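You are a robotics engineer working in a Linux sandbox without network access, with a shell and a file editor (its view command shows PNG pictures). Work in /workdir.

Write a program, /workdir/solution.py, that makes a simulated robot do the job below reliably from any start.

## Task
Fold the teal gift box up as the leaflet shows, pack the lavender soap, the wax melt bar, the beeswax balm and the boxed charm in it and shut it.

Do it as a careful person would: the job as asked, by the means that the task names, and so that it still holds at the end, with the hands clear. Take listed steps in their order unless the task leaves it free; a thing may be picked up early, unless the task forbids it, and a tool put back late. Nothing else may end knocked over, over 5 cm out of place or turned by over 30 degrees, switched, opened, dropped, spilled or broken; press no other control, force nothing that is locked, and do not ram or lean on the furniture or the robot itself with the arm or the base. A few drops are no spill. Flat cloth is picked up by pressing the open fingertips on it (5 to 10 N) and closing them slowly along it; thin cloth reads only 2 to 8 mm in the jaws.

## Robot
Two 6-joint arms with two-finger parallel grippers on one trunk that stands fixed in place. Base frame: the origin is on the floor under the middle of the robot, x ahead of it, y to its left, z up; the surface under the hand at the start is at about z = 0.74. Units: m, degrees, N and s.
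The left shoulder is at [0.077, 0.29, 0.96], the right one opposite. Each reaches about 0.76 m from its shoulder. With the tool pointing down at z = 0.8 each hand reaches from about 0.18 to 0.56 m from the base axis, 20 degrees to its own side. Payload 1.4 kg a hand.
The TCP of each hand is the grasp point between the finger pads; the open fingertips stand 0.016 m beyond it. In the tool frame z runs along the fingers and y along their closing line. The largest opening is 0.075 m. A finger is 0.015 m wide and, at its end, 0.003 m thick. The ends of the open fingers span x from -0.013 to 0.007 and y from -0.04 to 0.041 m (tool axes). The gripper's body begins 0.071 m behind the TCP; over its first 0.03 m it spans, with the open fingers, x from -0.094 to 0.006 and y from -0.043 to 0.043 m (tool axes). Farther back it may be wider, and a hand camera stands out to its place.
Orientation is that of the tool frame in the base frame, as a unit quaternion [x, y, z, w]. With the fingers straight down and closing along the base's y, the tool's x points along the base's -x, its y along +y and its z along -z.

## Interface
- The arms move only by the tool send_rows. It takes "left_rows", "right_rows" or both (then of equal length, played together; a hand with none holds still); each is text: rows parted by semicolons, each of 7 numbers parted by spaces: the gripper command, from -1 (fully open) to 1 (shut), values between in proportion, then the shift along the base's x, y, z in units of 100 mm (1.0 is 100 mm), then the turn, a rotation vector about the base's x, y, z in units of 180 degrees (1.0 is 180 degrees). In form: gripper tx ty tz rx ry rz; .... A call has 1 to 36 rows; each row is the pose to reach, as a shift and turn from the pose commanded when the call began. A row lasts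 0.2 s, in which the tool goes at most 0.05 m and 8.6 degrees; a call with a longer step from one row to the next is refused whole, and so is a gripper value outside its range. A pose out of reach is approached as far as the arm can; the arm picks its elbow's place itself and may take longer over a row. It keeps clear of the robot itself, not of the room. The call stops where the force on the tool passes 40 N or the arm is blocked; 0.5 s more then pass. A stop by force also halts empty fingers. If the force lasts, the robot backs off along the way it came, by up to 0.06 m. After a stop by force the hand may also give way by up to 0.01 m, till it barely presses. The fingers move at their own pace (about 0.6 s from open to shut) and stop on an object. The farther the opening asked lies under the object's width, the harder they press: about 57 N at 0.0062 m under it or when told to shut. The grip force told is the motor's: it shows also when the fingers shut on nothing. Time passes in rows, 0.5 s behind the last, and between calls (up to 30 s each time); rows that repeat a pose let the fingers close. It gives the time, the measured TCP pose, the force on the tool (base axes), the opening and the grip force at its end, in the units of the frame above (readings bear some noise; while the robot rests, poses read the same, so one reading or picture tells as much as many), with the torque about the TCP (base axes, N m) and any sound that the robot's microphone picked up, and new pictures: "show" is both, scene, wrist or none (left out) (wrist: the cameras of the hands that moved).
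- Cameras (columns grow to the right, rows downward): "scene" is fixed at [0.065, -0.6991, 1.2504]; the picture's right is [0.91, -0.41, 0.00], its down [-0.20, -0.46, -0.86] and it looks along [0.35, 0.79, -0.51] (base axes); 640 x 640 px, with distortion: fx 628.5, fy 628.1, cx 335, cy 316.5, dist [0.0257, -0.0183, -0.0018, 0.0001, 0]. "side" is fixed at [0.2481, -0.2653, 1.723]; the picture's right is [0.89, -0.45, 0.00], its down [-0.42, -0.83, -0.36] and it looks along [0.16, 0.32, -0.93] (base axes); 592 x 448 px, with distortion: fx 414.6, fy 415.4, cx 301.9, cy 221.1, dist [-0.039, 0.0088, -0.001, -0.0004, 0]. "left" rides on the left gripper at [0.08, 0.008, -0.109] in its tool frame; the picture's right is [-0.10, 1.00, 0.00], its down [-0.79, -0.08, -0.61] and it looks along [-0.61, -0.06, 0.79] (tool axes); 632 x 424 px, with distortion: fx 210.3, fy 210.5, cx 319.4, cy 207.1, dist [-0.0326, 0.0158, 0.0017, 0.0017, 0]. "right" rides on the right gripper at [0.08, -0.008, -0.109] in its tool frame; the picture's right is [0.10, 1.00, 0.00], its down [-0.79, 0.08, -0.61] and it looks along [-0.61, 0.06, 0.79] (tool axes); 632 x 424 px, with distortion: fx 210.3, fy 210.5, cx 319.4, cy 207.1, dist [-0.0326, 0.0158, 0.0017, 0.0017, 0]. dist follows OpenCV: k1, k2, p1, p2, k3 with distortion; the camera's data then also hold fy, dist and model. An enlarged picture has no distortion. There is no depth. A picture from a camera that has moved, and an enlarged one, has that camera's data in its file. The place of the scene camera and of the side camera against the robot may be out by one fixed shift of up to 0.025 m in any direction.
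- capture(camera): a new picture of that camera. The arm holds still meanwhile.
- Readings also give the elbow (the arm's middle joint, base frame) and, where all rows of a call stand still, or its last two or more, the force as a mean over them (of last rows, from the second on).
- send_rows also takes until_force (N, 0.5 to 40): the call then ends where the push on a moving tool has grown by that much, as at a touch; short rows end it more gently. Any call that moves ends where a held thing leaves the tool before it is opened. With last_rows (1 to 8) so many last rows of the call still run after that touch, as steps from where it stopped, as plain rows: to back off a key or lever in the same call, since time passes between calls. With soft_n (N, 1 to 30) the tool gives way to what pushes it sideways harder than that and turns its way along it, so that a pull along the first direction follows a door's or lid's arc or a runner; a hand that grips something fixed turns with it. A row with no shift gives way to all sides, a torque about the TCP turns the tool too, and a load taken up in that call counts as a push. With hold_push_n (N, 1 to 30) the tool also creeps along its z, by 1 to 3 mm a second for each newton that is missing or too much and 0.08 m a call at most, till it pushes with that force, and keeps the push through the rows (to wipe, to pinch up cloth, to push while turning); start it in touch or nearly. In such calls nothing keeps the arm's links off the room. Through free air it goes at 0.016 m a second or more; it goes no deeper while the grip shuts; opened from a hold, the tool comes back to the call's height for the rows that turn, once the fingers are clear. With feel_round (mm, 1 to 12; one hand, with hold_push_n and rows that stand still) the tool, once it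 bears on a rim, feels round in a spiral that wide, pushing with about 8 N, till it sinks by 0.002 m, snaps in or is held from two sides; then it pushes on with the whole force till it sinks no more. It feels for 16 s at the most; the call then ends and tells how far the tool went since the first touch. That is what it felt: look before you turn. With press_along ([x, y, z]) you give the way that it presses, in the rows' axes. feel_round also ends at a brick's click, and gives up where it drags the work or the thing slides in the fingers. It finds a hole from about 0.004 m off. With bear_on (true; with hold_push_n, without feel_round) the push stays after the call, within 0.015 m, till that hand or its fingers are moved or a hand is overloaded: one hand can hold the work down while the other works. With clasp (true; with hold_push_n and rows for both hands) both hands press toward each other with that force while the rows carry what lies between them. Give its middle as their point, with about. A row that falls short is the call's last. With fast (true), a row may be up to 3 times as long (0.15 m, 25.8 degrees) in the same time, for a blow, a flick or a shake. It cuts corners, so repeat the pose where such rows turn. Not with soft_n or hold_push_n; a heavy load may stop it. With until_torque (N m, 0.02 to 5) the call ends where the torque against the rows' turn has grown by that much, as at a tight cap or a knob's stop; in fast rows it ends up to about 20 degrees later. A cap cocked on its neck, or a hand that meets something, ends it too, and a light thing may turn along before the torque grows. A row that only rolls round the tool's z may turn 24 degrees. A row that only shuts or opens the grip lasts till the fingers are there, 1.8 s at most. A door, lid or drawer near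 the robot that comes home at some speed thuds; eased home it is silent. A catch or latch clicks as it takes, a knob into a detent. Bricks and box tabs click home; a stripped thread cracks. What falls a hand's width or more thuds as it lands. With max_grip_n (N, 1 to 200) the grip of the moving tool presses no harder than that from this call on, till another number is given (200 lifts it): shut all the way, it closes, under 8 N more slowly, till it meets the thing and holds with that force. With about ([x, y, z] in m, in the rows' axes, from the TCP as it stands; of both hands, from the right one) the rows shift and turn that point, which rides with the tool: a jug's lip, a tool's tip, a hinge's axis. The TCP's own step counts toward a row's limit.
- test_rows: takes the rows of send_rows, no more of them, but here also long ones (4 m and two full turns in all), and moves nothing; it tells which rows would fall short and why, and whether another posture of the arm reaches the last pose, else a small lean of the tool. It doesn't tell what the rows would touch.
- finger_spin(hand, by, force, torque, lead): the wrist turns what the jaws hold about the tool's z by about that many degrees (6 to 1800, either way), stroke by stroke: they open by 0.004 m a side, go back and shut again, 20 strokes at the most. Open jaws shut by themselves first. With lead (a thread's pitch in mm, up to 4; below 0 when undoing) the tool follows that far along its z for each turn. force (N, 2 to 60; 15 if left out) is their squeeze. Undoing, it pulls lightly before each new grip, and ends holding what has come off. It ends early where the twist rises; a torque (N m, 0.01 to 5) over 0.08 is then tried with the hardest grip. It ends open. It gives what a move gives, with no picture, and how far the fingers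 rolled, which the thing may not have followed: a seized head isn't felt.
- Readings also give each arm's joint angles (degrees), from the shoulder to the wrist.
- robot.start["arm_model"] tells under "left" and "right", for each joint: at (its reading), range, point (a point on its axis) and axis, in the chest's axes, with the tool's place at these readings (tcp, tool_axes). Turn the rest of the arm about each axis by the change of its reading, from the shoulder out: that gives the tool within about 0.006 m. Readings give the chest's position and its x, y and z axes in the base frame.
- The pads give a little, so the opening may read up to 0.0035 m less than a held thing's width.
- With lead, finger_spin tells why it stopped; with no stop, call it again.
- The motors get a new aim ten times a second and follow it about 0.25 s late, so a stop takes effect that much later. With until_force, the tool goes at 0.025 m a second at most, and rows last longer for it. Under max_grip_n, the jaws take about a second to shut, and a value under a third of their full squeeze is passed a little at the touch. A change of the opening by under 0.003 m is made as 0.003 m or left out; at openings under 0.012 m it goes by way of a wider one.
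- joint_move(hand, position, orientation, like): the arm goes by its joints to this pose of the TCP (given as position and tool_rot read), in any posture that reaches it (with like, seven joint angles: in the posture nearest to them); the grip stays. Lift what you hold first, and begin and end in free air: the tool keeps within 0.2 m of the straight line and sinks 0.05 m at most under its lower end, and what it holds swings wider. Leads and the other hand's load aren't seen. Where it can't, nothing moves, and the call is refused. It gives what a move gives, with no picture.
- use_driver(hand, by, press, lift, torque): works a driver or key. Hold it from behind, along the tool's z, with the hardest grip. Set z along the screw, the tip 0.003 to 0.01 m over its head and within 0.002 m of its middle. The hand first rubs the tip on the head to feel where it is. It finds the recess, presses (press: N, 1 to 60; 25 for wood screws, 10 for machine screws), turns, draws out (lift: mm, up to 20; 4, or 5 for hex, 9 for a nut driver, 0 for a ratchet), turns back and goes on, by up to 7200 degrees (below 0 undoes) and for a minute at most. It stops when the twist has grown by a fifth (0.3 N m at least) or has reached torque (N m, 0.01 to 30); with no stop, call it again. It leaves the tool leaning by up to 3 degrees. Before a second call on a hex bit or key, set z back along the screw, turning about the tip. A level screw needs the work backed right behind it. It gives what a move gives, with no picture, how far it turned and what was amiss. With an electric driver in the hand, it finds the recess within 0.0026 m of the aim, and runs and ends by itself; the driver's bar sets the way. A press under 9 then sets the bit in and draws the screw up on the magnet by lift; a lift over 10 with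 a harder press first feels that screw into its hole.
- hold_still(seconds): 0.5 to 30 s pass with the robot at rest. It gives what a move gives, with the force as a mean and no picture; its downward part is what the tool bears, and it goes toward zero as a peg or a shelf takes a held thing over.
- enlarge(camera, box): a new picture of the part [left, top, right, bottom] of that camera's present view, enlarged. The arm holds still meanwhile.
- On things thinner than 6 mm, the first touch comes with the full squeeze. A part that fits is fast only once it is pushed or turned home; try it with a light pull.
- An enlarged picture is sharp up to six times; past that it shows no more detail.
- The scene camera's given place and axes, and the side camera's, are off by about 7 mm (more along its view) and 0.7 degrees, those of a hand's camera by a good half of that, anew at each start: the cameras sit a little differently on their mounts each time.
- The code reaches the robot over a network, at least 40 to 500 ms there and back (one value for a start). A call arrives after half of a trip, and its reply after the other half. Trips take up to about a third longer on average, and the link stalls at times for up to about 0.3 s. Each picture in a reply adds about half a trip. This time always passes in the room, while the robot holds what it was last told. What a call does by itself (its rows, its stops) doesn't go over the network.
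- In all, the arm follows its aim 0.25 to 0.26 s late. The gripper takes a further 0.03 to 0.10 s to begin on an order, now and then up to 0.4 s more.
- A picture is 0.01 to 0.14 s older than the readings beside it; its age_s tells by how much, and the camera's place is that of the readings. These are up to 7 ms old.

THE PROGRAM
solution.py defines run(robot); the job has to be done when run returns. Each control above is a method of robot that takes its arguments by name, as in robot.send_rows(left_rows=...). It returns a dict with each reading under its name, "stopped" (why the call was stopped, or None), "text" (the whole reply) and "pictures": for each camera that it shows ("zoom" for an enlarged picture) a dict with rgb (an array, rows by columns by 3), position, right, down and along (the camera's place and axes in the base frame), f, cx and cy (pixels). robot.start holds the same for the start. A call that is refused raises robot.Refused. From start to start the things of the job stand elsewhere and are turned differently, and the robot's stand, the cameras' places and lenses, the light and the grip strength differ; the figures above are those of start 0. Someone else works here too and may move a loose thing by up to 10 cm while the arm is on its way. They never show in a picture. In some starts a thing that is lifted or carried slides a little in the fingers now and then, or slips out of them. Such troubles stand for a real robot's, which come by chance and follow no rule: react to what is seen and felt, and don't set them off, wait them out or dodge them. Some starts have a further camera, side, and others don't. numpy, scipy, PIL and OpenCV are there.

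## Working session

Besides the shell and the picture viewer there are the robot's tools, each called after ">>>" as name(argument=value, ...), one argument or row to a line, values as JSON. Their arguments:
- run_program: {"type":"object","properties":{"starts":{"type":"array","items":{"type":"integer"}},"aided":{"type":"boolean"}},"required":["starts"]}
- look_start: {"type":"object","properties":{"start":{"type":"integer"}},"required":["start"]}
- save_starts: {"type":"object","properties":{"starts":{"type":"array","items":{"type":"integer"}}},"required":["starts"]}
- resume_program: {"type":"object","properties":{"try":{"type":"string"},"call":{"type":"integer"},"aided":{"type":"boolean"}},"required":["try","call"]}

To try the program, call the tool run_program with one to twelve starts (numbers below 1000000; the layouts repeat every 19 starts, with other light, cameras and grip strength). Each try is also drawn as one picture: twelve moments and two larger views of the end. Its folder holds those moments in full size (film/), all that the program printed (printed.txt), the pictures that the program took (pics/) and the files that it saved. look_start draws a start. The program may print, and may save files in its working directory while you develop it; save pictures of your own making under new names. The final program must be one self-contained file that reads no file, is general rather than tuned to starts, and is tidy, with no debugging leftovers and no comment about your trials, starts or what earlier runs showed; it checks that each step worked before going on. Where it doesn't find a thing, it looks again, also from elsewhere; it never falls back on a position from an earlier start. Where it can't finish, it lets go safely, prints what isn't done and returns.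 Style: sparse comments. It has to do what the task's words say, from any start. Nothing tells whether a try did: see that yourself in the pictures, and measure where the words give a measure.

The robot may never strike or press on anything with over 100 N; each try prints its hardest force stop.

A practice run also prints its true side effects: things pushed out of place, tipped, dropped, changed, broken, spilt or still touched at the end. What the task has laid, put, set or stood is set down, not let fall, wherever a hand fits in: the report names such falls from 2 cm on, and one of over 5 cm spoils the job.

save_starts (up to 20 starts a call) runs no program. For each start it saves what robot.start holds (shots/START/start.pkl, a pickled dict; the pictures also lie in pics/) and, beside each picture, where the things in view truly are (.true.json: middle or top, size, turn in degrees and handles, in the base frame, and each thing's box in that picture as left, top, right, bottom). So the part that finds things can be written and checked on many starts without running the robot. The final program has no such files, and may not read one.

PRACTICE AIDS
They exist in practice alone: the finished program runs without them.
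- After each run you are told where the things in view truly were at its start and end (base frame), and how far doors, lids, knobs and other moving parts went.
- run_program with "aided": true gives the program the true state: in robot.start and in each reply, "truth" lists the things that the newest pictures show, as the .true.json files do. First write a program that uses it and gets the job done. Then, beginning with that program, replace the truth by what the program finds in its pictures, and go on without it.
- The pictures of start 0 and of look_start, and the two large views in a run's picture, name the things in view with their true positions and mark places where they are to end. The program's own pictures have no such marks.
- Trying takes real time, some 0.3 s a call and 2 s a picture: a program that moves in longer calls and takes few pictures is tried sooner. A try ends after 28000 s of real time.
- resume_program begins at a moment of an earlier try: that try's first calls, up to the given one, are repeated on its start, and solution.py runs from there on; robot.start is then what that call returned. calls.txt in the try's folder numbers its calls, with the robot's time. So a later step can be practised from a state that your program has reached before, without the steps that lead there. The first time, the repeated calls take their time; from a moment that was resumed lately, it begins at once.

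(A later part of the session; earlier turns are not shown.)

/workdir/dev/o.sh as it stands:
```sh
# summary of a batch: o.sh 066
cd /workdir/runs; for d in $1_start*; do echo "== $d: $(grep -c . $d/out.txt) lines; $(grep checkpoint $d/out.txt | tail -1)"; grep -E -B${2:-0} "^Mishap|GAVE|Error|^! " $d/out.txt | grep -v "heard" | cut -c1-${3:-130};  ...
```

```bash
cd /workdir/dev; sh o.sh 076 | cut -c1-170; cat p9_job.py
```

```text
== 076_start23: 195 lines; checkpoint shut_lid call 565 t 1045.8
567 end [0.384, 0.019, 0.741] 179.0 0 fwl=89 wtp=81 iwl=97 bwl=87 ld=92 lfp=86 lse=90 rse=90 rfer=89 rber=89 rlwg=99
== 076_start25: 196 lines; checkpoint shut_lid call 570 t 1051.0
572 end [0.384, 0.019, 0.741] -178.0 0 fwl=89 wtp=80 iwl=99 bwl=87 ld=92 lfp=86 lse=90 lber=89 rse=90 rfer=89 rber=89 rlwg=99
== 076_start26: 246 lines; checkpoint shut_lid call 659 t 1449.2
! 82 stopped in row 7 (right hand): the held thing left the tool; the commanded pose is now the 
Mishap: stopped in row 7 (right hand): the held thing left the tool; the commanded pose is now the measured one
--
--
! 442 stopped in row 2 (right hand): the force on the tool passed its limit at 40 N (the reading 
Mishap: stopped in row 2 (right hand): the force on the tool passed its limit at 40 N (the readings are from after the stop); the 
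661 end [0.386, 0.022, 0.741] 179.0 0 fwl=89 wtp=80 iwl=98 bwl=87 ld=92 lfp=86 lse=90 rse=91 rber=89 rlwg=100
== 076_start27: 192 lines; checkpoint shut_lid call 564 t 1098.3
566 end [0.384, 0.018, 0.741] -180.0 0 fwl=89 wtp=80 iwl=98 bwl=87 ld=92 lfp=86 lse=90 rse=90 rber=89 rlwg=101
== 076_start28: 216 lines; checkpoint shut_lid call 594 t 1130.6
--
Mishap: the fingers have missed an item
596 end [0.385, 0.022, 0.741] 179.0 0 fwl=89 wtp=81 iwl=97 bwl=87 ld=92 lfp=86 lfer=89 lber=89 rse=89 rfer=89 rber=89 rlwg=99
== 076_start30: 204 lines; checkpoint survey call 34 t 61.5
! 88  ["right hand out of reach, approached as far as the arm can: row 3 (row 3: the arm would meet the robot's body; short by 0.0
Mishap: a hand fell short
--
! 132  ["right hand out of reach, approached as far as the arm can: row 3 (row 3: the arm would meet the robot's body; short by 0.
Mishap: a hand fell short
--
! 175  ["right hand out of reach, approached as far as the arm can: row 3 (row 3: the arm would meet the robot's body; short by 0.
Mishap: a hand fell short
--
! 218  ["right hand out of reach, approached as far as the arm can: row 3 (row 3: the arm would meet the robot's body; short by 0.
Mishap: a hand fell short
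--
! 261  ["right hand out of reach, approached as far as the arm can: row 3 (row 3: the arm would meet the robot's body; short by 0.
Mishap: a hand fell short
--
! 304  ["right hand out of reach, approached as far as the arm can: row 3 (row 3: the arm would meet the robot's body; short by 0.
Mishap: a hand fell short
--
! 347  ["right hand out of reach, approached as far as the arm can: row 3 (row 3: the arm would meet the robot's body; short by 0.
Mishap: a hand fell short
--
! 390  ["right hand out of reach, approached as far as the arm can: row 3 (row 3: the arm would meet the robot's body; short by 0.
Mishap: a hand fell short
--
GAVE UP clear_table
400 end [0.321, -0.014, 0.741] -98.0 0 
== 076_start32: 203 lines; checkpoint shut_lid call 588 t 1107.3
590 end [0.386, 0.021, 0.741] 178.0 0 fwl=89 wtp=80 iwl=98 bwl=87 ld=92 lfp=86 lse=90 llwg=99 rse=90 rber=89 rlwg=99
== 076_start33: 213 lines; checkpoint shut_lid call 597 t 1206.1
! 397 stopped in row 2 (right hand): the force on the tool passed its limit at 40 N (the reading 
Mishap: stopped in row 2 (right hand): the force on the tool passed its limit at 40 N (the readings are from after the stop); the 
599 end [0.387, 0.024, 0.741] 179.0 0 fwl=89 wtp=80 iwl=98 bwl=87 ld=92 lfp=86 lse=90 lfer=89 lber=89 rse=90 rfer=89 rber=89 rlwg=99
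== 076_start34: 191 lines; checkpoint shut_lid call 556 t 1091.0
558 end [0.379, 0.017, 0.741] 178.0 0 fwl=89 wtp=84 iwl=95 bwl=87 ld=92 lfp=86 lse=90 rse=90 rfer=89 rber=89 rlwg=99
== 076_start36: 207 lines; checkpoint shut_lid call 571 t 1058.5
--
! 368 stopped in row 2 (right hand): the force on the tool passed its limit at 40 N (the reading 
Mishap: stopped in row 2 (right hand): the force on the tool passed its limit at 40 N (the readings are from after the stop); the 
573 end [0.383, 0.019, 0.741] 179.0 0 fwl=89 wtp=81 iwl=97 bwl=87 ld=92 lfp=86 lse=90 lber=89 llwg=100 rse=90 rfer=89 rber=89 rlwg=99

# Places of the box: with the lid away from the robot, the same but nearer, and with the lid to its right.
LENGTHWISE = frame([0.375, 0, TABLE])
NEARER = frame([0.335, 0, TABLE])
CROSSWISE = frame([0.38, 0.025, TABLE], rz(-90))
RAISED, ANY = range(0, 120, 3), range(-60, 120, 3)


def survey(rig):
    """Finds the blank, and learns each arm's errors by looking at it from several postures."""
    for hand in SIDES:
        rig.travel(hand, post(hand, 0.31, 0.14, 0.95))
    rig.trim_cameras()
    rig.find_box()
    for hand in SIDES:
        rig.look(rig.view(hand))
    rig.move({hand: [rest_aim(hand)] for hand in SIDES})
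    for hand, sign in SIGN.items():
        flip, seen = np.array([1, sign, 1]), 0
        middle = np.clip(rig.box.at(40, 0) * flip, [0.36, 0, 0], [0.43, 0.1, 1])
        for shift, yaw, lean in (([-0.03, 0.12, 0.08], 0, [0, 40, 0]), ([0.1, 0.06, 0.1], -20, [-25, 0, 0]),
                                 ([-0.02, 0.03, 0.1], -70, [0, 0, 0]), ([0, 0.1, 0.1], 50, [0, 0, 0])):
            aim = tool_at(frame((middle + shift) * flip, attitude(yaw * sign, lean * flip)))
            if rig.joints(hand, [aim]):
                rig.travel(hand, aim, hold=3)
                seen += rig.look(rig.view(hand)) is not None
        rig.travel(hand, rest_aim(hand))
        rig.say('surveyed', hand, seen, (rig.arms[hand].mount - rig.arms[hand].told_mount)[:3, 3] * 1000, rig.arms[hand].shift * 1000)
        if seen < 2:
            raise Trouble(f'the {hand} hand does not see the box')


def centred(box):
    return frame([0.375 if box.way(X)[0] > -0.2 else 0.41, 0, TABLE], box.pose[:3, :3])


def clear_table(rig):
    """Sets aside the items that lie where the box is to be folded and turned."""
    search(rig, ITEMS)
    places = rig.box.pose, centred(rig.box), LENGTHWISE, NEARER, CROSSWISE
    boxes = [box for start, goal in zip(places, places[1:]) for box in slide_path(Box(start), goal, 1)]
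    for name in ITEMS:
        for _ in range(5):
            if clearance(rig, name, rig.things[name][:3, 3], boxes) > 0.07:
                break
            shift_item(rig, name, boxes, False)


def ready_blank(rig):
    """Slides the flat blank to the middle and turns it roughly lengthwise, either way round."""
    for _ in range(10):
        skew, goal = heading(rig.box.way(X)), centred(rig.box)
        if np.linalg.norm(gap(rig.box.pose, goal)[:3]) > 0.045:
            plan = best(blank_draws(rig, 55, goal), 'slide the blank')
        elif 32 < abs(skew) < 145:
            plan = plan_turn(rig, np.clip(15 * np.sign(skew) - skew, -40, 40))
        else:
            return
        rig.say('slide', plan.hand, round(plan.score, 2), plan.stroke.touch, gap(rig.box.pose, plan.stroke.goal))
        slide_blank(rig, plan)
        rig.say('  missed by', gap(rig.box.pose, plan.stroke.goal) * [1000, 1000, 0, 0, 0, 57])
    raise Trouble('the blank does not slide into place')


def bring(rig, goal, slack=0.015):
    for _ in range(6):
        miss = gap(rig.box.pose, goal)
        if np.linalg.norm(miss[:3]) < slack and abs(miss[5]) < 5.3 * slack:
            return
        plan = plan_haul(rig, rig.box, goal)
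        rig.say('haul', plan.hand, plan.stroke.name, round(plan.score, 2))
        drag(rig, plan.hand, plan.stroke)
    raise Trouble('the box does not slide into place')


def aimed(rig, work, unsure=None):
    recheck(rig, work.hand, unsure)
    return type(work.stroke)(rig.box, *work.stroke.recipe)


def begin(rig, work, pin):
    """Pins the card, and fits the stroke to where the working hand then sees it."""
    press(rig, pin)
    rig.travel(work.hand, work.stroke.keys()[0], hold=2)
    return aimed(rig, work)


def confirm(rig, hand, name, least, angles=RAISED):
    recheck(rig, hand, {name: angles})
    if rig.box.angles[name] < least:
        raise Trouble(f'the {name} has not stayed folded')


def pry_up(rig, name, spots):
    work, pin = plan_pinned(rig, Pry, name, 28, spots)
    rig.plans('pry ' + name, work, pin)
    lift_edge(rig, work.hand, begin(rig, work, pin))
    rig.box = rig.box.bent({name: 12})
    confirm(rig, work.hand, name, 6, range(0, 30, 2))
    let_up(rig, pin)


def fold_flat(rig, name, top, spots, seconds, follow=None):
    """Overfolds a panel that lies on the table, so that it stays up; the spots to hold go from near to far."""
    if rig.box.angles[name] < 14:
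        pry_up(rig, name, spots[2:])
    work, pin = plan_pinned(rig, Flip, name, top, spots[:3])
    rig.plans(name, work, pin)
    turn_over(rig, work.hand, begin(rig, work, pin), seconds)
    rig.box = rig.box.bent({name: SET * top} | (follow or {}))
    let_up(rig, pin)
    confirm(rig, work.hand, name, top / 2)


def fold_side(rig, side):
    if rig.box.angles[f'{side} side'] < 78:
        spots = [(x, -SIGN[side] * y) for x, y in ((0, 25), (0, 45), (0, 55), (-45, 55), (105, 65))]
        fold_flat(rig, f'{side} side', 156, spots, 8, {f'{side} {end} ear': SPLAYED for end in ('front', 'back')})


def ease(rig, side):
    try:
        return min(plan_fold(rig, kind, f'{side} side', top).score for kind, top in ((Pry, 28), (Flip, 156)))
    except Trouble:
        return -9


def fold_sides(rig):
    """The side that is easier to reach goes up first, and is the handle to turn the box by."""
    if all(rig.box.angles[f'{side} side'] < 70 for side in SIDES):
        ready_blank(rig)
        fold_side(rig, max(SIDES, key=lambda side: ease(rig, side) + rig.box.angles[f'{side} side'] / 10))
    bring(rig, LENGTHWISE)
    for side in SIDES:
        fold_side(rig, side)


def fold_ear(rig, side, end, top, least):
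    name = f'{side} {end} ear'
    for _ in range(3):
        bring(rig, LENGTHWISE)
        work = plan_tuck(rig, side, name, top + ramp(least - rig.box.angles[name], [0, 15, 30], [6, 16, 0]))
        spots = [rig.box.at(25 if end == 'front' else -25, -SIGN[side] * 35, 3), rig.box.at(150, -SIGN[side] * 40, 3)]
        pin = plan_pin(rig, work, spots, 14)
        rig.plans(name, work, pin)
        swing_in(rig, side, begin(rig, work, pin), 3)
        rig.box = rig.box.bent({name: 0.72 * top})
        let_up(rig, pin)
        recheck(rig, side, {name: ANY})
        if rig.box.angles[name] >= least:
            return
    raise Trouble(f'the {name} has not stayed folded')


def fold_ears(rig):
    """A back ear that sticks out blocks the back wall; a front ear that points inward blocks the inner wall."""
    for side, (end, top, least) in itertools.product(SIDES, (('back', 125, 80), ('front', 105, 68))):
        if rig.box.angles[f'{side} {end} ear'] < least:
            fold_ear(rig, side, end, top, least)


def fold_wings(rig):
    for side in SIDES:
        if rig.box.angles[f'{side} lid wing'] < 84:
            bring(rig, NEARER)
            spots = [(x, -SIGN[side] * y) for x, y in ((195, 5), (195, 20), (195, 35), (195, 68), (130, 68))]
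            fold_flat(rig, f'{side} lid wing', 168, spots, 4)


def crease_front(rig):
    """One hand lifts the box by a side wall, so that the other can get under the front and bend it up."""
    work = plan_fold(rig, Roll, 'front wall', 90)
    hand, holder = work.hand, other(work.hand)
    haul = plan_haul(rig, rig.box, rig.box.pose, [holder]).stroke
    rig.travel(hand, rest_aim(hand))
    take_wall(rig, holder, haul)
    rig.travel(hand, work.stroke.keys()[0], hold=2)
    roll = aimed(rig, work)
    roll.crease += 0.055 * rig.box.way(PANELS[haul.name].out)
    rig.move({hand: [roll.place(-0.115, 0.02, 40), roll.place(-0.115, 0.008, 40)]}, step=0.02)
    rig.move({holder: [haul.aim(rig.box, up=0.03)]}, step=0.015)
    rig.move({hand: [roll.place(-0.087, 0.008, 40)]}, step=0.01)
    rig.move({holder: [haul.aim(rig.box), haul.aim(rig.box, weight=6)]}, step=0.015)
    rig.move({hand: [roll.lead(angle) for angle in range(10, 61, 10)]}, step=0.01, hold=10)
    rig.move({hand: [roll.lead(30), roll.place(-0.115, 0.03, 40), roll.keys()[0]]})
    rig.box = rig.box.bent({'front wall': 22})
    leave_wall(rig, holder, haul)
    confirm(rig, hand, 'front wall', 12, range(0, 60, 2))


def fold_front(rig):
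    if rig.box.angles['front wall'] < 76:
        rig.clicks = 0
    if rig.clicks < 2:
        bring(rig, CROSSWISE)
        if rig.box.angles['front wall'] < 12:
            crease_front(rig)
        work, pin = plan_pinned(rig, Roll, 'front wall', 90, [(30, y) for y in (0, 40, -40)])
        rig.plans('front', work, pin)
        roll = begin(rig, work, pin)
        roll_over(rig, work.hand, roll)
        rig.box = rig.box.bent(LOCKED)
        rig.move({pin.hand: [pin.stroke.aim(0, 13)]})
        click_home(rig, work.hand, roll)
        let_up(rig, pin)
        confirm(rig, work.hand, 'front wall', 76, range(30, 93, 3))
    rig.box = rig.box.bent(LOCKED)


def fold_flap(rig):
    if rig.box.angles['lid flap'] < 50:
        bring(rig, CROSSWISE)
        fold_flat(rig, 'lid flap', 105, [(195, 0), (180, 30), (180, -30), (30, 0), (0, 0)], 3)


def raise_back(rig):
    """Lifts the lid by a wing until the back crease takes a set, then leads the back wall upright."""
    if rig.box.angles['back wall'] > 32:
        return
    bring(rig, CROSSWISE)
    boxes = [rig.box.bent({'back wall': angle, 'lid': 0.12 * angle}) for angle in np.linspace(0, 48, 7)]
    work = plan_swing(rig, 102)
    hand = work.hand
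    lift = best([rated(rig, hand, Haul(boxes, f'{side} lid wing', 0.025, finger, lean * rig.box.way(X)), np.empty((0, 4)))
                 for side in SIDES for finger in (-1, 1) for lean in (0, 10, 20)], 'lift the lid')
    both = lift._replace(balls=np.r_[lift.balls, work.balls], ordered=np.r_[lift.ordered, work.ordered])
    pin = plan_pin(rig, both, [rig.box.at(x, 0, 3) for x in (0, -20)], 14)
    rig.plans('back', work, pin)
    press(rig, pin)
    if rig.box.angles['back wall'] < 8:
        take_wall(rig, hand, lift.stroke, 10)
        rig.move({hand: [lift.stroke.aim(box) for box in boxes[1:]]}, step=0.02, hold=12)
        rig.move({hand: [lift.stroke.aim(box) for box in boxes[5:1:-1]]}, step=0.02)
        rig.box = rig.box.bent(boxes[2].angles)
        leave_wall(rig, hand, lift.stroke)
    swing = Swing(rig.box, *work.stroke.recipe)
    lead_lid(rig, hand, swing, swing.top, hold=10)
    rig.move({hand: [swing.lead(angle) for angle in (85, 70, 55, 40)] + [swing.before(40)]}, step=0.02)
    rig.box = rig.box.bent({'back wall': 43, 'lid': 1})
    rig.travel(hand, rest_aim(hand))
    let_up(rig, pin)
    confirm(rig, pin.hand, 'back wall', 32, range(0, 90, 2))


def pack(rig):
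    """An item that has slipped into the box is taken once more and set in its place, if the fingers fit round it."""
    for name in ITEMS:
        for _ in range(6):
            if in_box(rig, name) and (name in rig.seated or not plan_packing(rig, name)):
                break
            shift_item(rig, name, [rig.box], True)
    search(rig, ITEMS, [('left', over_box(rig))])
    if not all(in_box(rig, name) for name in ITEMS):
        raise Trouble('not everything lies in the box')


def lower_lid(rig, work):
    """One hand holds the box by its front while the other brings the lid over; together they tuck the flap in."""
    front, back = work.hand, other(work.hand)
    rig.travel(back, rest_aim(back))
    rig.travel(front, work.stroke.guard(0, 0.08), hold=2)
    nudge = aimed(rig, work)
    rig.move({front: [nudge.guard(0.003, 0.056)]}, step=0.015)
    rig.settle(front)
    rig.move({front: [nudge.guard(0.004, 0.048), nudge.guard(0.005, 0.048, 9)]}, step=0.005, hold=2)
    swing = plan_swing(rig, 180, [back]).stroke
    rig.say('shut', front, work.score, nudge.recipe, swing.recipe)
    lead_lid(rig, back, swing, 115)
    rig.box = rig.box.bent({'back wall': 50, 'lid': 30})
    rig.move({back: [swing.lead(angle, 1.5) for angle in (125, 135, 140, 143, 146)]}, step=0.012)
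    rig.move({front: [nudge.guard(*place, opening=0.016) for place in ((0.005, 0.05), (0, 0.058), (-0.035, 0.06))]},
             step=0.015)
    rig.move({front: [nudge.keys()[0]]}, step=0.015)
    rig.move({back: [swing.lead(angle, 2) for angle in (151, 156, swing.AJAR)]}, step=0.008, hold=2)
    tuck_flap(rig, front, nudge, back, swing)
    rig.box = rig.box.bent(SHUT)
    rig.move({front: [nudge.guard(-0.02, 0.1), nudge.flush(0.05)]}, step=0.02)
    rig.settle(front)
    rig.move({front: [nudge.flush(0), nudge.flush(0, 9)], back: [swing.lead(178, brace=1.5)] * 2}, step=0.006, hold=8)
    rig.move({front: [nudge.flush(0), nudge.flush(0.06)], back: [swing.lead(178), swing.lead(178, back=0.06)]}, step=0.015)


def press_lid(rig, work):
    """For a lid whose flap is already in."""
    make_way(rig, work)
    rig.travel(work.hand, work.stroke.flush(0.05), hold=2)
    rig.settle(work.hand)
    rig.move({work.hand: [work.stroke.flush(0), work.stroke.flush(0, 9)]}, step=0.006, hold=8)
    rig.move({work.hand: [work.stroke.flush(0), work.stroke.flush(0.06)]}, step=0.015)


def shut_lid(rig):
    if rig.box.slope() < 165:
        bring(rig, CROSSWISE, 0.028)
        lower_lid(rig, plan_fold(rig, Nudge, 'front wall', 108))
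    else:
        press_lid(rig, plan_fold(rig, Nudge, 'front wall', 108))
    for hand in SIDES:
        rig.travel(hand, rest_aim(hand), hold=10)
    study(rig, LID)
    if rig.box.slope() < 173.5:
        raise Trouble('the lid has sprung open')


def let_go(rig):
    """Opens the fingers, draws each hand back the way it points and takes it to its place of rest."""
    for hand, arm in sorted(rig.arms.items(), key=lambda entry: -entry[1].push[2]):
        with suppress(Trouble):
            if arm.adrift:
                rig.resync(hand)
            if arm.opening > arm.width + MM:
                rig.grip(hand, min(arm.opening + 0.015, OPEN))
            if rig.tip(hand)[2] < TABLE + 0.12:
                rig.rise(hand, 0.07, along_fingers=True)
    for hand in SIDES * 2:
        with suppress(Trouble):
            rig.travel(hand, rest_aim(hand))
            rig.resync(hand)


def roughed_out(views, box, folds):
    """The place of the box and the angles of these folds, as far as its silhouettes tell them."""
    for _ in range(2):
        for name in folds:
            linked = {fold: [box.angles[fold], *folds[fold][::3]] for fold in (PANELS[name].parent, name) if fold in folds}
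            box = likeliest(views, box, linked, outline_merit)
        box = locate(views, box, 0.16, 40)
    return box


def study(rig, folds):
    """Looks at the box from afar and then from nearer, to find it again and the angles of these folds."""
    views = []
    for hand, place in itertools.product(SIDES, ((0.27, 0.18, 1.0, 0, 35), (0.42, 0.3, 0.89, -60, 50))):
        go_over(rig, hand, post(hand, *place, opening=0))
        views.append(rig.view(hand))
    rig.box = roughed_out(views, rig.box, folds)
    rig.disturb(0.02)
    fits = [rig.look(view, folds) for view in views]
    for hand in SIDES:
        aim = post(hand, 0.35, 0.08, 0.91, -30, 25, 0)
        if any(fits) and any(rig.room(hand, q, 0, rig.obstacles()) > 0.04 for q in rig.joints(hand, [aim]) or ()):
            go_over(rig, hand, aim)
            fits.append(rig.look(rig.view(hand), folds))
        rig.travel(hand, rest_aim(hand))
    views = [fit.view for fit in fits if fit]
    if not views:
        raise Trouble('the box is lost from sight')
    for name, angles in [*folds.items()] * 2:
        rig.box = likeliest(views, rig.box, {name: [rig.box.angles[name], *angles]})
    for view in views:
        rig.look(view)
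    rig.say('studied', len(views), ' '.join('%s=%.0f/%.0f' % (short(k), rig.box.angles[k], rig.truth.get(k, {}).get('now', -99)) for k in folds))


def both(name, angles):
    return {f'{side} {name}': angles for side in SIDES}


LID = {'back wall': range(0, 96, 3), 'lid': range(0, 102, 3), 'lid flap': range(-21, 105, 3)}
# What each step is called, and the folds that it may have changed if it breaks off.
STEPS = (('find the blank', survey, {}),
         ('make room', clear_table, {}),
         ('fold the sides', fold_sides, both('side', RAISED) | both('front ear', (0, -20, SPLAYED))
          | both('back ear', (0, -20, SPLAYED))),
         ('fold the ears', fold_ears, both('front ear', ANY) | both('back ear', ANY)),
         ('fold the wings', fold_wings, both('lid wing', RAISED)),
         ('lock the front', fold_front, dict.fromkeys(('front wall', 'wall top', 'inner wall'), range(0, 105, 3))),
         ('fold the flap', fold_flap, {'lid flap': RAISED}),
         ('raise the back', raise_back, LID),
         ('pack the items', pack, {}),
         ('shut the lid', shut_lid, LID))


def persist(rig, action, folds, tries=8):
    """Tries a step until it has worked; after each mishap the hands let go and look afresh."""
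    for attempt in range(tries):
        rig.whim = attempt > 1
        try:
            if attempt and rig.box:
                study(rig, folds)
            action(rig)
            return True
        except Trouble as trouble:
            print(f'Mishap: {trouble}')
            rig.note('mishap')
            let_go(rig)
    return False


def run(robot):
    rig = Watcher(robot)
    for number, (_, action, folds) in enumerate(STEPS):
        if not persist(rig, action, folds):
            print('Not done:', ', '.join(step[0] for step in STEPS[number:]))
            return
```

```bash
cd /workdir/dev; cat p8_items.py; head -c 5000 ../runs/076_start30/out.txt
```

```text
# Colours are logs of red and blue over green, less those of the table.
WHITE = -0.11, 0.27


def hues(view):
    """The picture's colours, with the card made to look like the table."""
    rgb = cv2.GaussianBlur(view.rgb, (0, 0), 0.6)
    ratios = np.log((rgb[..., ::2] + 12) / (rgb[..., 1:2] + 12))
    wood = (ratios[..., 0] > 0.03) & (ratios[..., 1] < -0.12)
    if wood.mean() < 0.02:
        return np.zeros_like(ratios)
    plain = cv2.erode(np.float32(view.teal < 0.07), np.ones((3, 3)))
    return (ratios - np.median(ratios[wood], 0)) * plain[..., None]


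class Item:
    """A block or tin with a white label; its frame is at the middle of its underside, x along its length."""

    def __init__(self, size, corner, label, colour, slot):
        self.size, self.corner, self.label = MM * np.array(size), MM * corner, MM * np.array(label)
        self.colour, self.slot = np.array(colour), slot
        self.core = self.size[:2] / 2 - self.corner
        self.round = 2 * corner == size[0]

    def offsets(self, points):
        """For each point, its distance beyond the outline and the way out."""
        out = points - np.clip(points, -self.core, self.core)
        return np.linalg.norm(out, axis=1, keepdims=True) - self.corner, unit(out)

    def outline(self):
        bearings = np.radians(np.arange(5, 360, 10))
        far = np.c_[np.cos(bearings), np.sin(bearings)] * self.size[:2] * 0.72
        beyond, out = self.offsets(far)
        return far - beyond * out, out

    def seen(self, view, colours, poses, points, out):
        """The colours at points of the top; those beyond a side that faces the camera are taken on the ground."""
        eyes = np.einsum('nji,nj->ni', poses[:, :3, :3], view.pose[:3, 3] - poses[:, :3, 3])
        heights = self.size[2] * (((eyes[:, None, :2] - points) * out).sum(2) <= 0)
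        local = np.dstack([np.broadcast_to(points, (len(poses), *points.shape)), heights])
        return view.sample(colours, view.project(local @ poses[:, :3, :3].transpose(0, 2, 1) + poses[:, None, :3, 3]))

    def likeness(self, view, colours, poses, pitch):
        """The correlation of the picture with the item's pattern, at each pose."""
        spans = [np.arange(pitch / 2, half + 0.011, pitch) for half in self.size[:2] / 2]
        points = np.array(list(itertools.product(*(np.r_[-span, span] for span in spans))))
        beyond, out = self.offsets(points)
        on_label = (np.abs(points) < self.label / 2).all(1, keepdims=True)
        expected = np.where(on_label, WHITE, self.colour) * (beyond < 0)
        seen = self.seen(view, colours, poses, points, out * (beyond > 0))
        expected, seen = expected - expected.mean(0), seen - seen.mean(1, keepdims=True)
        power = (expected ** 2).sum()
        return (seen * expected).sum((1, 2)) / np.sqrt(power * np.maximum((seen ** 2).sum((1, 2)), 0.25 * power))

    def proof(self, view, colours, pose):
        """The likeness, provided that the border differs from the label in the right way."""
        points, out = self.outline()
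        score = self.likeness(view, colours, pose[None], 0.002)[0]
        image = np.log(view.rgb[..., 0] + 12) if self.round else colours
        border, label = (self.seen(view, image, pose[None], ring, 0 * out)[0] for ring in (points - 0.0025 * out, points / 2))
        if self.round:
            paler = np.percentile(label, 70) - np.percentile(border, 30)
            return (score - 0.12) * (paler > 0.17 or score > 0.86)
        tint, wanted = border.mean(0) - label.mean(0), self.colour - WHITE
        return score * (abs(heading(tint) - heading(wanted)) < 18 and tint @ wanted > 0.3 * wanted @ wanted)

    def refined(self, view, colours, pose):
        for step in (3, 3, 2, 2, 1, 1, 0.5):
            moves = np.array([frame(MM * step * np.array([x, y, 0]), rz(2.5 * step * angle)) for x in (-1, 0, 1)
                              for y in (-1, 0, 1) for angle in ([0] if self.round else (-1, 0, 1))])
            pose = pose @ moves[self.likeness(view, colours, pose @ moves, 0.002).argmax()]
        return pose

    def seek(self, view, centre, span):
        """The proof and the pose of the best match within span of the centre, in that frame's plane."""
        colours, steps = hues(view), np.arange(-span, span + MM, 0.007)
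        spots = np.array([(x, y, self.size[2]) for x in steps for y in steps])
        tops = carry(centre, spots)
        pale = view.sample(colours, view.project(tops).reshape(len(steps), -1, 2))[..., 1].ravel() > 0.08
        spots = spots[pale & (np.abs(tops[:, 0] - 0.47) < 0.32) & view.shows(tops)] * [1, 1, 0]
        if not len(spots):
            return 0.0, centre
        poses = np.array([centre @ np.array([frame(spot, rz(angle)) for spot in spots])
                          for angle in ([0] if self.round else range(-80, 90, 20))])
        scores = np.array([self.likeness(view, colours, row, 0.005) for row in poses])
        found = []
        while not found or len(found) < 6 and scores.max() > 0.4:
            turned, k = np.unravel_index(scores.argmax(), scores.shape)
            scores[:, np.linalg.norm(spots - spots[k], axis=1) < 0.025] = -1
            pose = self.refined(view, colours, poses[turned, k])
            found.append((self.proof(view, colours, pose), pose))
        return max(found, key=lambda match: match[0])


ITEMS = {'lavender soap': Item((64, 44, 18), 4, (41, 38), (0.14, 0.57), (27, -36)),
         'wax melt bar': Item((70, 36, 17), 2, (53, 30), (0.38, -0.46), (-30, 34)),
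         'boxed charm': Item((54, 36, 16), 2, (46, 30), (0.3, 0.36), (-30, -42)),
         'beeswax balm': Item((47, 47, 18), 23.5, (33, 30), WHITE, (27, 38))}
VANTAGES = [(x, y, pitch) for y in (0.27, 0.08, 0.42) for x, pitch in ((0.31, -8), (0.43, 12), (0.52, 28))]


def in_box(rig, name):
    outline = np.pad(ITEMS[name].outline()[0], ((0, 0), (0, 1)))
    x, y, _ = carry(invert(rig.box.pose) @ rig.things[name], outline).T
    return max(-x.min() - 0.061, x.max() - 0.074, np.abs(y).max() - 0.08) < 0.007 * (name in rig.seated)


def sight(rig, name, view, span):
    """Seeks an item round its last place. Among the others in the box it stands out less than on the table."""
    last = rig.things.get(name)
    searches = [(frame([0.45, 0, TABLE]) if span > 0.3 else last, span, 0.6)]
    if last is not None and in_box(rig, name):
        searches.append((last, 0.014, 0.3))
    for centre, reach, least in searches:
        proof, pose = ITEMS[name].seek(view, centre, reach)
        rig.say('  sight', name, round(proof, 2), pose)
        if proof > least:
            on_base = PANELS['base'].covers(carry(invert(rig.box.pose), pose[None, :3, 3]))[0]
            rig.things[name] = frame([*pose[:2, 3], TABLE + CARD * on_base], pose[:3, :3])
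            return True
    return False


def over_box(rig):
    return tool_at(frame(rig.box.at(-10, 0, 150) + 0.03 * X, DOWN @ ry(15)))


def search(rig, names, first=()):
    """Looks over the table from one place after another until it has seen these items."""
    missing = set(names)
    places = [(hand, tool_at(frame([x, y * SIGN[hand], 0.96], DOWN @ ry(-pitch))))
              for x, y, pitch in VANTAGES for hand in SIDES]
    for hand, aim in [*first, *places]:
        if missing and rig.joints(hand, [aim]):
            go_over(rig, hand, aim)
            view = rig.view(hand)
            missing = {name for name in missing if not sight(rig, name, view, 0.58)}
    if missing:
        raise Trouble(f'the {min(missing)} is not seen')


class Carry:
    """Takes an item by its long sides from the start to the goal."""
    UNTOUCHED = 1,

    def __init__(self, item, start, goal, pitch, cost):
        R, self.item = DOWN @ ry(-pitch), item
        self.hold = frame([-R[0] @ [-0.002, 0, 0.008], 0, 0.0045 - R[2] @ fingertip(R, 0, 0)], R)
        self.width, self.start, self.goal, self.cost = item.size[1], start, goal, cost + abs(pitch - 12) / 120
        self.lift = 0.06 if max(start[2, 3], goal[2, 3]) > TABLE + MM else 0.04

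    def aim(self, place, up=0.0, slack=None):
        return tool_at(frame(up * Z) @ place @ self.hold, 0.0 if slack is None else self.width + slack)

    def slack(self, place):
        return 0.01 if place[2, 3] > TABLE + MM else 0.027

    def keys(self):
        return [self.aim(place, up, self.slack(place)) for place in (self.start, self.goal) for up in (0.065, 0)]

    def holds(self, arm):
        return abs(arm.opening - self.width) < 0.005

    def set_down(self, rig, hand, place):
        rig.move({hand: [self.aim(place, self.lift), self.aim(place, 0.022)]}, step=0.015)
        rig.settle(hand)
        rig.move({hand: [self.aim(place, 0.0005)]}, step=0.008, hold=2)
        rig.grip(hand, self.width + self.slack(place))
        rig.move({hand: [self.aim(place, 0.065, self.slack(place))]}, step=0.02, hold=2)

    def play(self, rig, hand):
        arm, slack = rig.arms[hand], self.slack(self.start)
        rig.move({hand: [self.aim(self.start, up, slack) for up in (0.065, 0.024)]}, step=0.02)
        rig.settle(hand)
        rig.move({hand: [self.aim(self.start, 0, slack)]}, step=0.012, hold=1)
        rig.grip(hand, 0.0, 12)
        rig.say('  gripped', arm.opening)
        if not self.holds(arm):
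            raise Trouble('the fingers have missed an item')
        try:
            rig.move({hand: [self.aim(self.start, self.lift)]}, step=0.02)
            rig.travel(hand, self.aim(self.goal, self.lift), hold=2)
            self.trim(rig, hand)
            self.set_down(rig, hand, self.goal)
        except Trouble:
            if self.holds(arm) and arm.width == 0:
                rig.rise(hand, max(0.005, self.aim(self.goal, self.lift).pose[2, 3] - arm.pose()[2, 3]))
                rig.travel(hand, self.aim(self.start, self.lift))
                self.set_down(rig, hand, self.start)
            raise

    def trim(self, rig, hand):
        """Allows for where the item sits in the fingers and, over the box, for where that is."""
        view, arm = rig.view(hand), rig.arms[hand]
        if self.goal[2, 3] > TABLE + MM:
            before = rig.box.pose
            rig.disturb(0.003)
            rig.look(view)
            self.goal = rig.box.pose @ invert(before) @ self.goal
            view.pose = arm.pose() @ arm.mount
        proof, place = self.item.seek(view, arm.pose() @ invert(self.hold), 0.014)
        rig.say('  held', round(proof, 2), gap(arm.pose() @ invert(self.hold), place) * [1000, 1000, 1000, 57, 57, 57])
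        if proof > 0.5:
            self.hold = invert(place) @ arm.pose()


def clearance(rig, name, point, boxes):
    """How far a point is from these places of the box, and from the other items."""
    card = np.vstack([box.balls()[:, :2] for box in boxes])
    covered = any(np.isfinite(card_depth(box.frames(), point + Z, point[None])) for box in boxes)
    others = [np.linalg.norm(pose[:2, 3] - point[:2]) - 0.025 for thing, pose in rig.things.items() if thing != name]
    return 0.0 if covered else min([np.linalg.norm(card - point[:2], axis=1).min(), *others])


def plan_carry(rig, name, goals, pitches):
    """The goals are pairs of a place and its cost."""
    item, obstacles = ITEMS[name], rig.obstacles(without=name)
    starts = [rig.things[name] @ frame(R=rz(angle)) for angle in range(0, 360, 20 if item.round else 180)]
    return max((rated(rig, hand, Carry(item, start, goal, pitch, cost + abs(gap(start, goal)[5]) / 10), obstacles)
                for hand in SIDES for start in starts for goal, cost in goals for pitch in pitches),
               key=lambda plan: plan.score)


def plan_draw(rig, name):
    """For an item that lies too far or too near to be gripped: a push from behind it, or a drag by its top."""
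    start, plans = rig.things[name], []
    shoulders = [arm.points[0][:2] for arm in rig.arms.values()]
    for bearing, length in itertools.product(range(0, 360, 20), (0.07, 0.11)):
        goal, way = frame(rz(bearing) @ X * length) @ start, start[:3, :3].T @ rz(bearing) @ X
        room = min(clearance(rig, name, point, [rig.box]) for point in np.linspace(start[:3, 3], goal[:3, 3], 5)[1:])
        awkward = min(abs(np.linalg.norm(goal[:2, 3] - shoulder) - 0.38) for shoulder in shoulders)
        if room > 0.04 and goal[0, 3] > min(0.3, start[0, 3] + 0.02) and abs(goal[1, 3]) < 0.52:
            behind = 0.007 * Z - way * (0.012 + (ITEMS[name].outline()[0] @ way[:2]).max())
            for touch, weight, cost in ((behind, 1, 0), (ITEMS[name].size * Z, 4, 0.3)):
                plans += draws(rig, touch, weight, start, goal, awkward + cost, rig.obstacles(without=name))
    return best(plans, 'reach the ' + name)


def plan_packing(rig, name):
    slot = frame(rig.box.at(*ITEMS[name].slot, CARD / MM), rz(wrap(heading(rig.box.way(Y)), 180)))
    plan = plan_carry(rig, name, [(slot, 0)], (12, 20))
    return plan if plan.score > 0.1 else None


def plan_aside(rig, name, boxes):
    """The best way to get an item clear of these places of the box, or else to where it can be gripped."""
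    goals = []
    for sign in SIGN.values():
        spots = [np.array([x, sign * y, TABLE]) for x in np.arange(0.33, 0.54, 0.05) for y in np.arange(0.32, 0.53, 0.05)]
        costs = [ramp(clearance(rig, name, spot, boxes), [0.05, 0.09, 0.12], [3, 0.15, 0]) + abs(spot[1]) / 2 - 0.2
                 for spot in spots]
        goals += [(frame(spots[k]), costs[k]) for k in np.argsort(costs)[:2]]
    plan = plan_carry(rig, name, goals, (-20, -10, 0, 12, 22, 32, 42))
    return plan if plan.score > -0.3 else plan_draw(rig, name)


def shift_item(rig, name, boxes, packing):
    """Makes one move with the item, unless a last look from just above shows it somewhere else."""
    plan, before = packing and plan_packing(rig, name) or plan_aside(rig, name, boxes), rig.things[name]
    hand, stroke = plan.hand, plan.stroke
    rig.say('shift', name, hand, type(stroke).__name__, round(plan.score, 2), stroke.goal[:3, 3])
    make_way(rig, plan)
    rig.travel(hand, stroke.keys()[0], hold=2)
    if sight(rig, name, rig.view(hand), 0.12):
        moved = gap(before, rig.things[name])
        if np.linalg.norm(moved[:2]) > 0.02 or abs(moved[5]) > 0.25:
            return
        stroke.start = rig.things[name] @ invert(before) @ stroke.start
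        if in_box(rig, name):
            rig.seated.add(name)
        stroke.play(rig, hand)
        rig.things[name] = stroke.goal
        if in_box(rig, name):
            rig.seated.add(name)
        if sight(rig, name, rig.view(hand), 0.12):
            return
    search(rig, [name], [(hand, over_box(rig))] * packing)
14  look l 219/229 [ 0  0 -1] 
15  look r 226/228 [ 0  0 -1] 
18  look l 210/217 [-1  0  0] 
20  look l 144/159 [0 0 0] 
22  look l 233/247 [0 0 0] 
24  look l 130/131 [0 0 0] 
25 surveyed left 4 [-1.27  3.49  1.96] [-9.75  2.29  5.11]
27  look r 164/171 [-1  1  0] 
29  look r 163/176 [-1  0  0] 
31  look r 247/251 [-1  1  0] 
33  look r 167/169 [-1  0  0] 
34 surveyed right 4 [ 14.03   0.51 -11.  ] [-3.07  3.82 -0.67]
checkpoint survey call 34 t 61.5
36   sight beeswax balm 0.48 [295. 551. -24.]
36   sight wax melt bar 0.81 [-2.  5.  0.]
36   sight lavender soap 0.88 [-5.  4. -1.]
38   sight beeswax balm 0.41 [290. 527. -24.]
38   sight boxed charm 0.79 [-6. -2. -0.]
40   sight beeswax balm 0.47 [299. 556. -24.]
51   sight beeswax balm 0.83 [ -6.  -2. -24.]
51 shift lavender soap left Carry 0.87 [0.33 0.37 0.74]
53   sight lavender soap 0.9 [ 1.  6. -1.]
58   gripped 0.0438
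61   held 0.79 [ 4.    0.01 -0.03  0.01 -0.    1.24]
68   sight lavender soap 0.92 [-1.  8. -0.]
68 shift wax melt bar left Carry 1.02 [0.48 0.32 0.74]
70   sight wax melt bar 0.9 [-1.  4.  0.]
75   gripped 0.0357
78   held 0.78 [ 4.5   0.54 -0.04  0.    0.    0.  ]
85   sight wax melt bar 0.89 [-0.  5.  0.]
85 shift beeswax balm right Carry 0.07 [ 0.53 -0.47  0.74]
87   sight beeswax balm 0.81 [ -2.  -1. -24.]
! 88  ["right hand out of reach, approached as far as the arm can: row 3 (row 3: the arm would meet the robot's body; short by 0.005 m and 0.0 degrees)"]
Mishap: a hand fell short
89 mishap [0.321, -0.014, 0.741] -98.0 0 
106  look l 221/222 [3 0 0] 
106  look l 264/268 [3 2 0] 
106  look r 224/225 [2 1 0] 
106  look r 270/275 [ 1  1 -1] 
108  look l 220/234 [ 1  1 -1] 
111  look r 241/256 [ 1  1 -1] 
112  look l 220/221  
112  look l 263/267  
112  look r 224/225  
112  look r 270/275  
112  look l 220/234  
112  look r 242/257  
112 studied 6 
114   sight beeswax balm 0.49 [ 73. 612. -24.]
114   sight wax melt bar 0.79 [-1.  4.  0.]
114   sight lavender soap 0.92 [-1.  6. -0.]
116   sight boxed charm 0.79 [-5. -2. -0.]
126   sight beeswax balm 0.47 [ 75. 607. -24.]
129   sight beeswax balm 0.83 [ -6.  -1. -24.]
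129 shift beeswax balm right Carry 0.08 [ 0.53 -0.47  0.74]
131   sight beeswax balm 0.81 [ -3.  -1. -24.]
! 132  ["right hand out of reach, approached as far as the arm can: row 3 (row 3: the arm would meet the robot's body; short by 0.015 m and 0.0 degrees)"]
Mishap: a hand fell short
133 mishap [0.321, -0.014, 0.741] -98.0 0 
149  look l 219/220 [ 3  0 -1] 
149  look l 265/268 [3 1 0] 
149  look r 225/226 [2 1 0] 
149  look r 273/278 [ 1  1 -1] 
151  look l 218/232 [ 1  1 -1] 
154  look r 240/255 [ 1  1 -1] 
155  look l 217/218  
155  look l 264/267  
155  look r 225/226  
155  look r 274/279  
155  look l 218/232  
155  look r 240/255  
155 studied 6 
157   sight beeswax balm 0.46 [102. 610. -24.]
157   sight wax melt bar 0.78 [ 0.  4. -1.]
157   sight lavender soap 0.92 [-1.  5. -0.]
159   sight boxed charm 0.79 [-5. -3. -0.]
169   sight beeswax balm 0.47 [ 75. 607. -24.]
172   sight beeswax balm 0.83 [ -6.  -1. -24.]
172 shift beeswax balm right Carry 0.08 [ 0.53 -0.47  0.74]
174   sight beeswax balm 0.81 [ -2.  -1. -24.]
! 175  ["right hand out of reach, approached as far as the arm can: row 3 (row 3: the arm would meet the robot's body; short by 0.012 m and 0.0 degrees)"]
Mishap: a hand fell short
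176 mishap [0.321, -0.014, 0.741] -98.0 0 
192  look l 220/221 [ 3  0 -1] 
192  look l 267/270 [ 2  1 -1] 
192  look r 227/228 [2 1 0] 
192  look r 273/277 [ 1  1 -1] 
194  look l 220/234 [ 1  1 -1] 
197  look r 240/255 [ 1  1 -1] 
198  look l 219/220  
198  look l 267/270  
198  look r 225/226  
198  look r 273/277  
198  look l 220/234  
198  look r 240/255  
198 studied 6 
200   sight beeswax balm 0.42 [-84. 159. -24.]
200   sight wax melt bar 0.77 [-0.  3.  0.]
200   sight lavender soap 0.92 [-1.  5. -0.]
202   sight boxed charm 0.78 [-5. -3. -0.]
212   sight beeswax balm 0.47 [ 76. 607. -24.]
215   sight beeswax balm 0.83 [ -5.  -1. -24.]
215 shift beeswax balm right Carry 0.1 [ 0.53 -0.47  0.74]
217   sight beeswax balm 0.81 [ -2.  -1. -24.]
! 218  ["right hand out of reach, approached as far as the arm can: row 3 (row 3: the arm would meet the robot's body; short by 0.015 m and 0.0 degrees)"]
Mishap: a hand fell short
219 mishap [0.321, -0.014, 0.741] -98.0 0 
235  look l 220/222 [ 2  0 -1] 
235  look l 266/269 [ 2  1 -1] 
235  look r 224/225 [ 2  1 -1] 
235  look r 272/277 [ 1  1 -1] 
237  look l 218/232 [ 1  1 -1] 
240  look r 242/257 [ 1  1 -1] 
241  look l 220/221  
241  look l 265/268  
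241  look r 224/225  
241  look r 271/276  
241  look l 218/232  
241  look r 242/257  
241 studied 6 
243   sight beeswax balm 0.46 [473. 433. -24.]
243   sight wax melt bar 0.78 [ 0.  3. -1.]
243   sight lavender soap 0.92 [-1.  5. -0.]
245   sight boxed charm 0.78 [-5. -3. -0.]
255   sight beeswax balm 0.47 [ 76. 608. -24.]
258   sight beeswax balm 0.83 [ -6.  -1. -24.]
258 shift beeswax balm right Carry 0.07 [ 0.53 -0.47 
```

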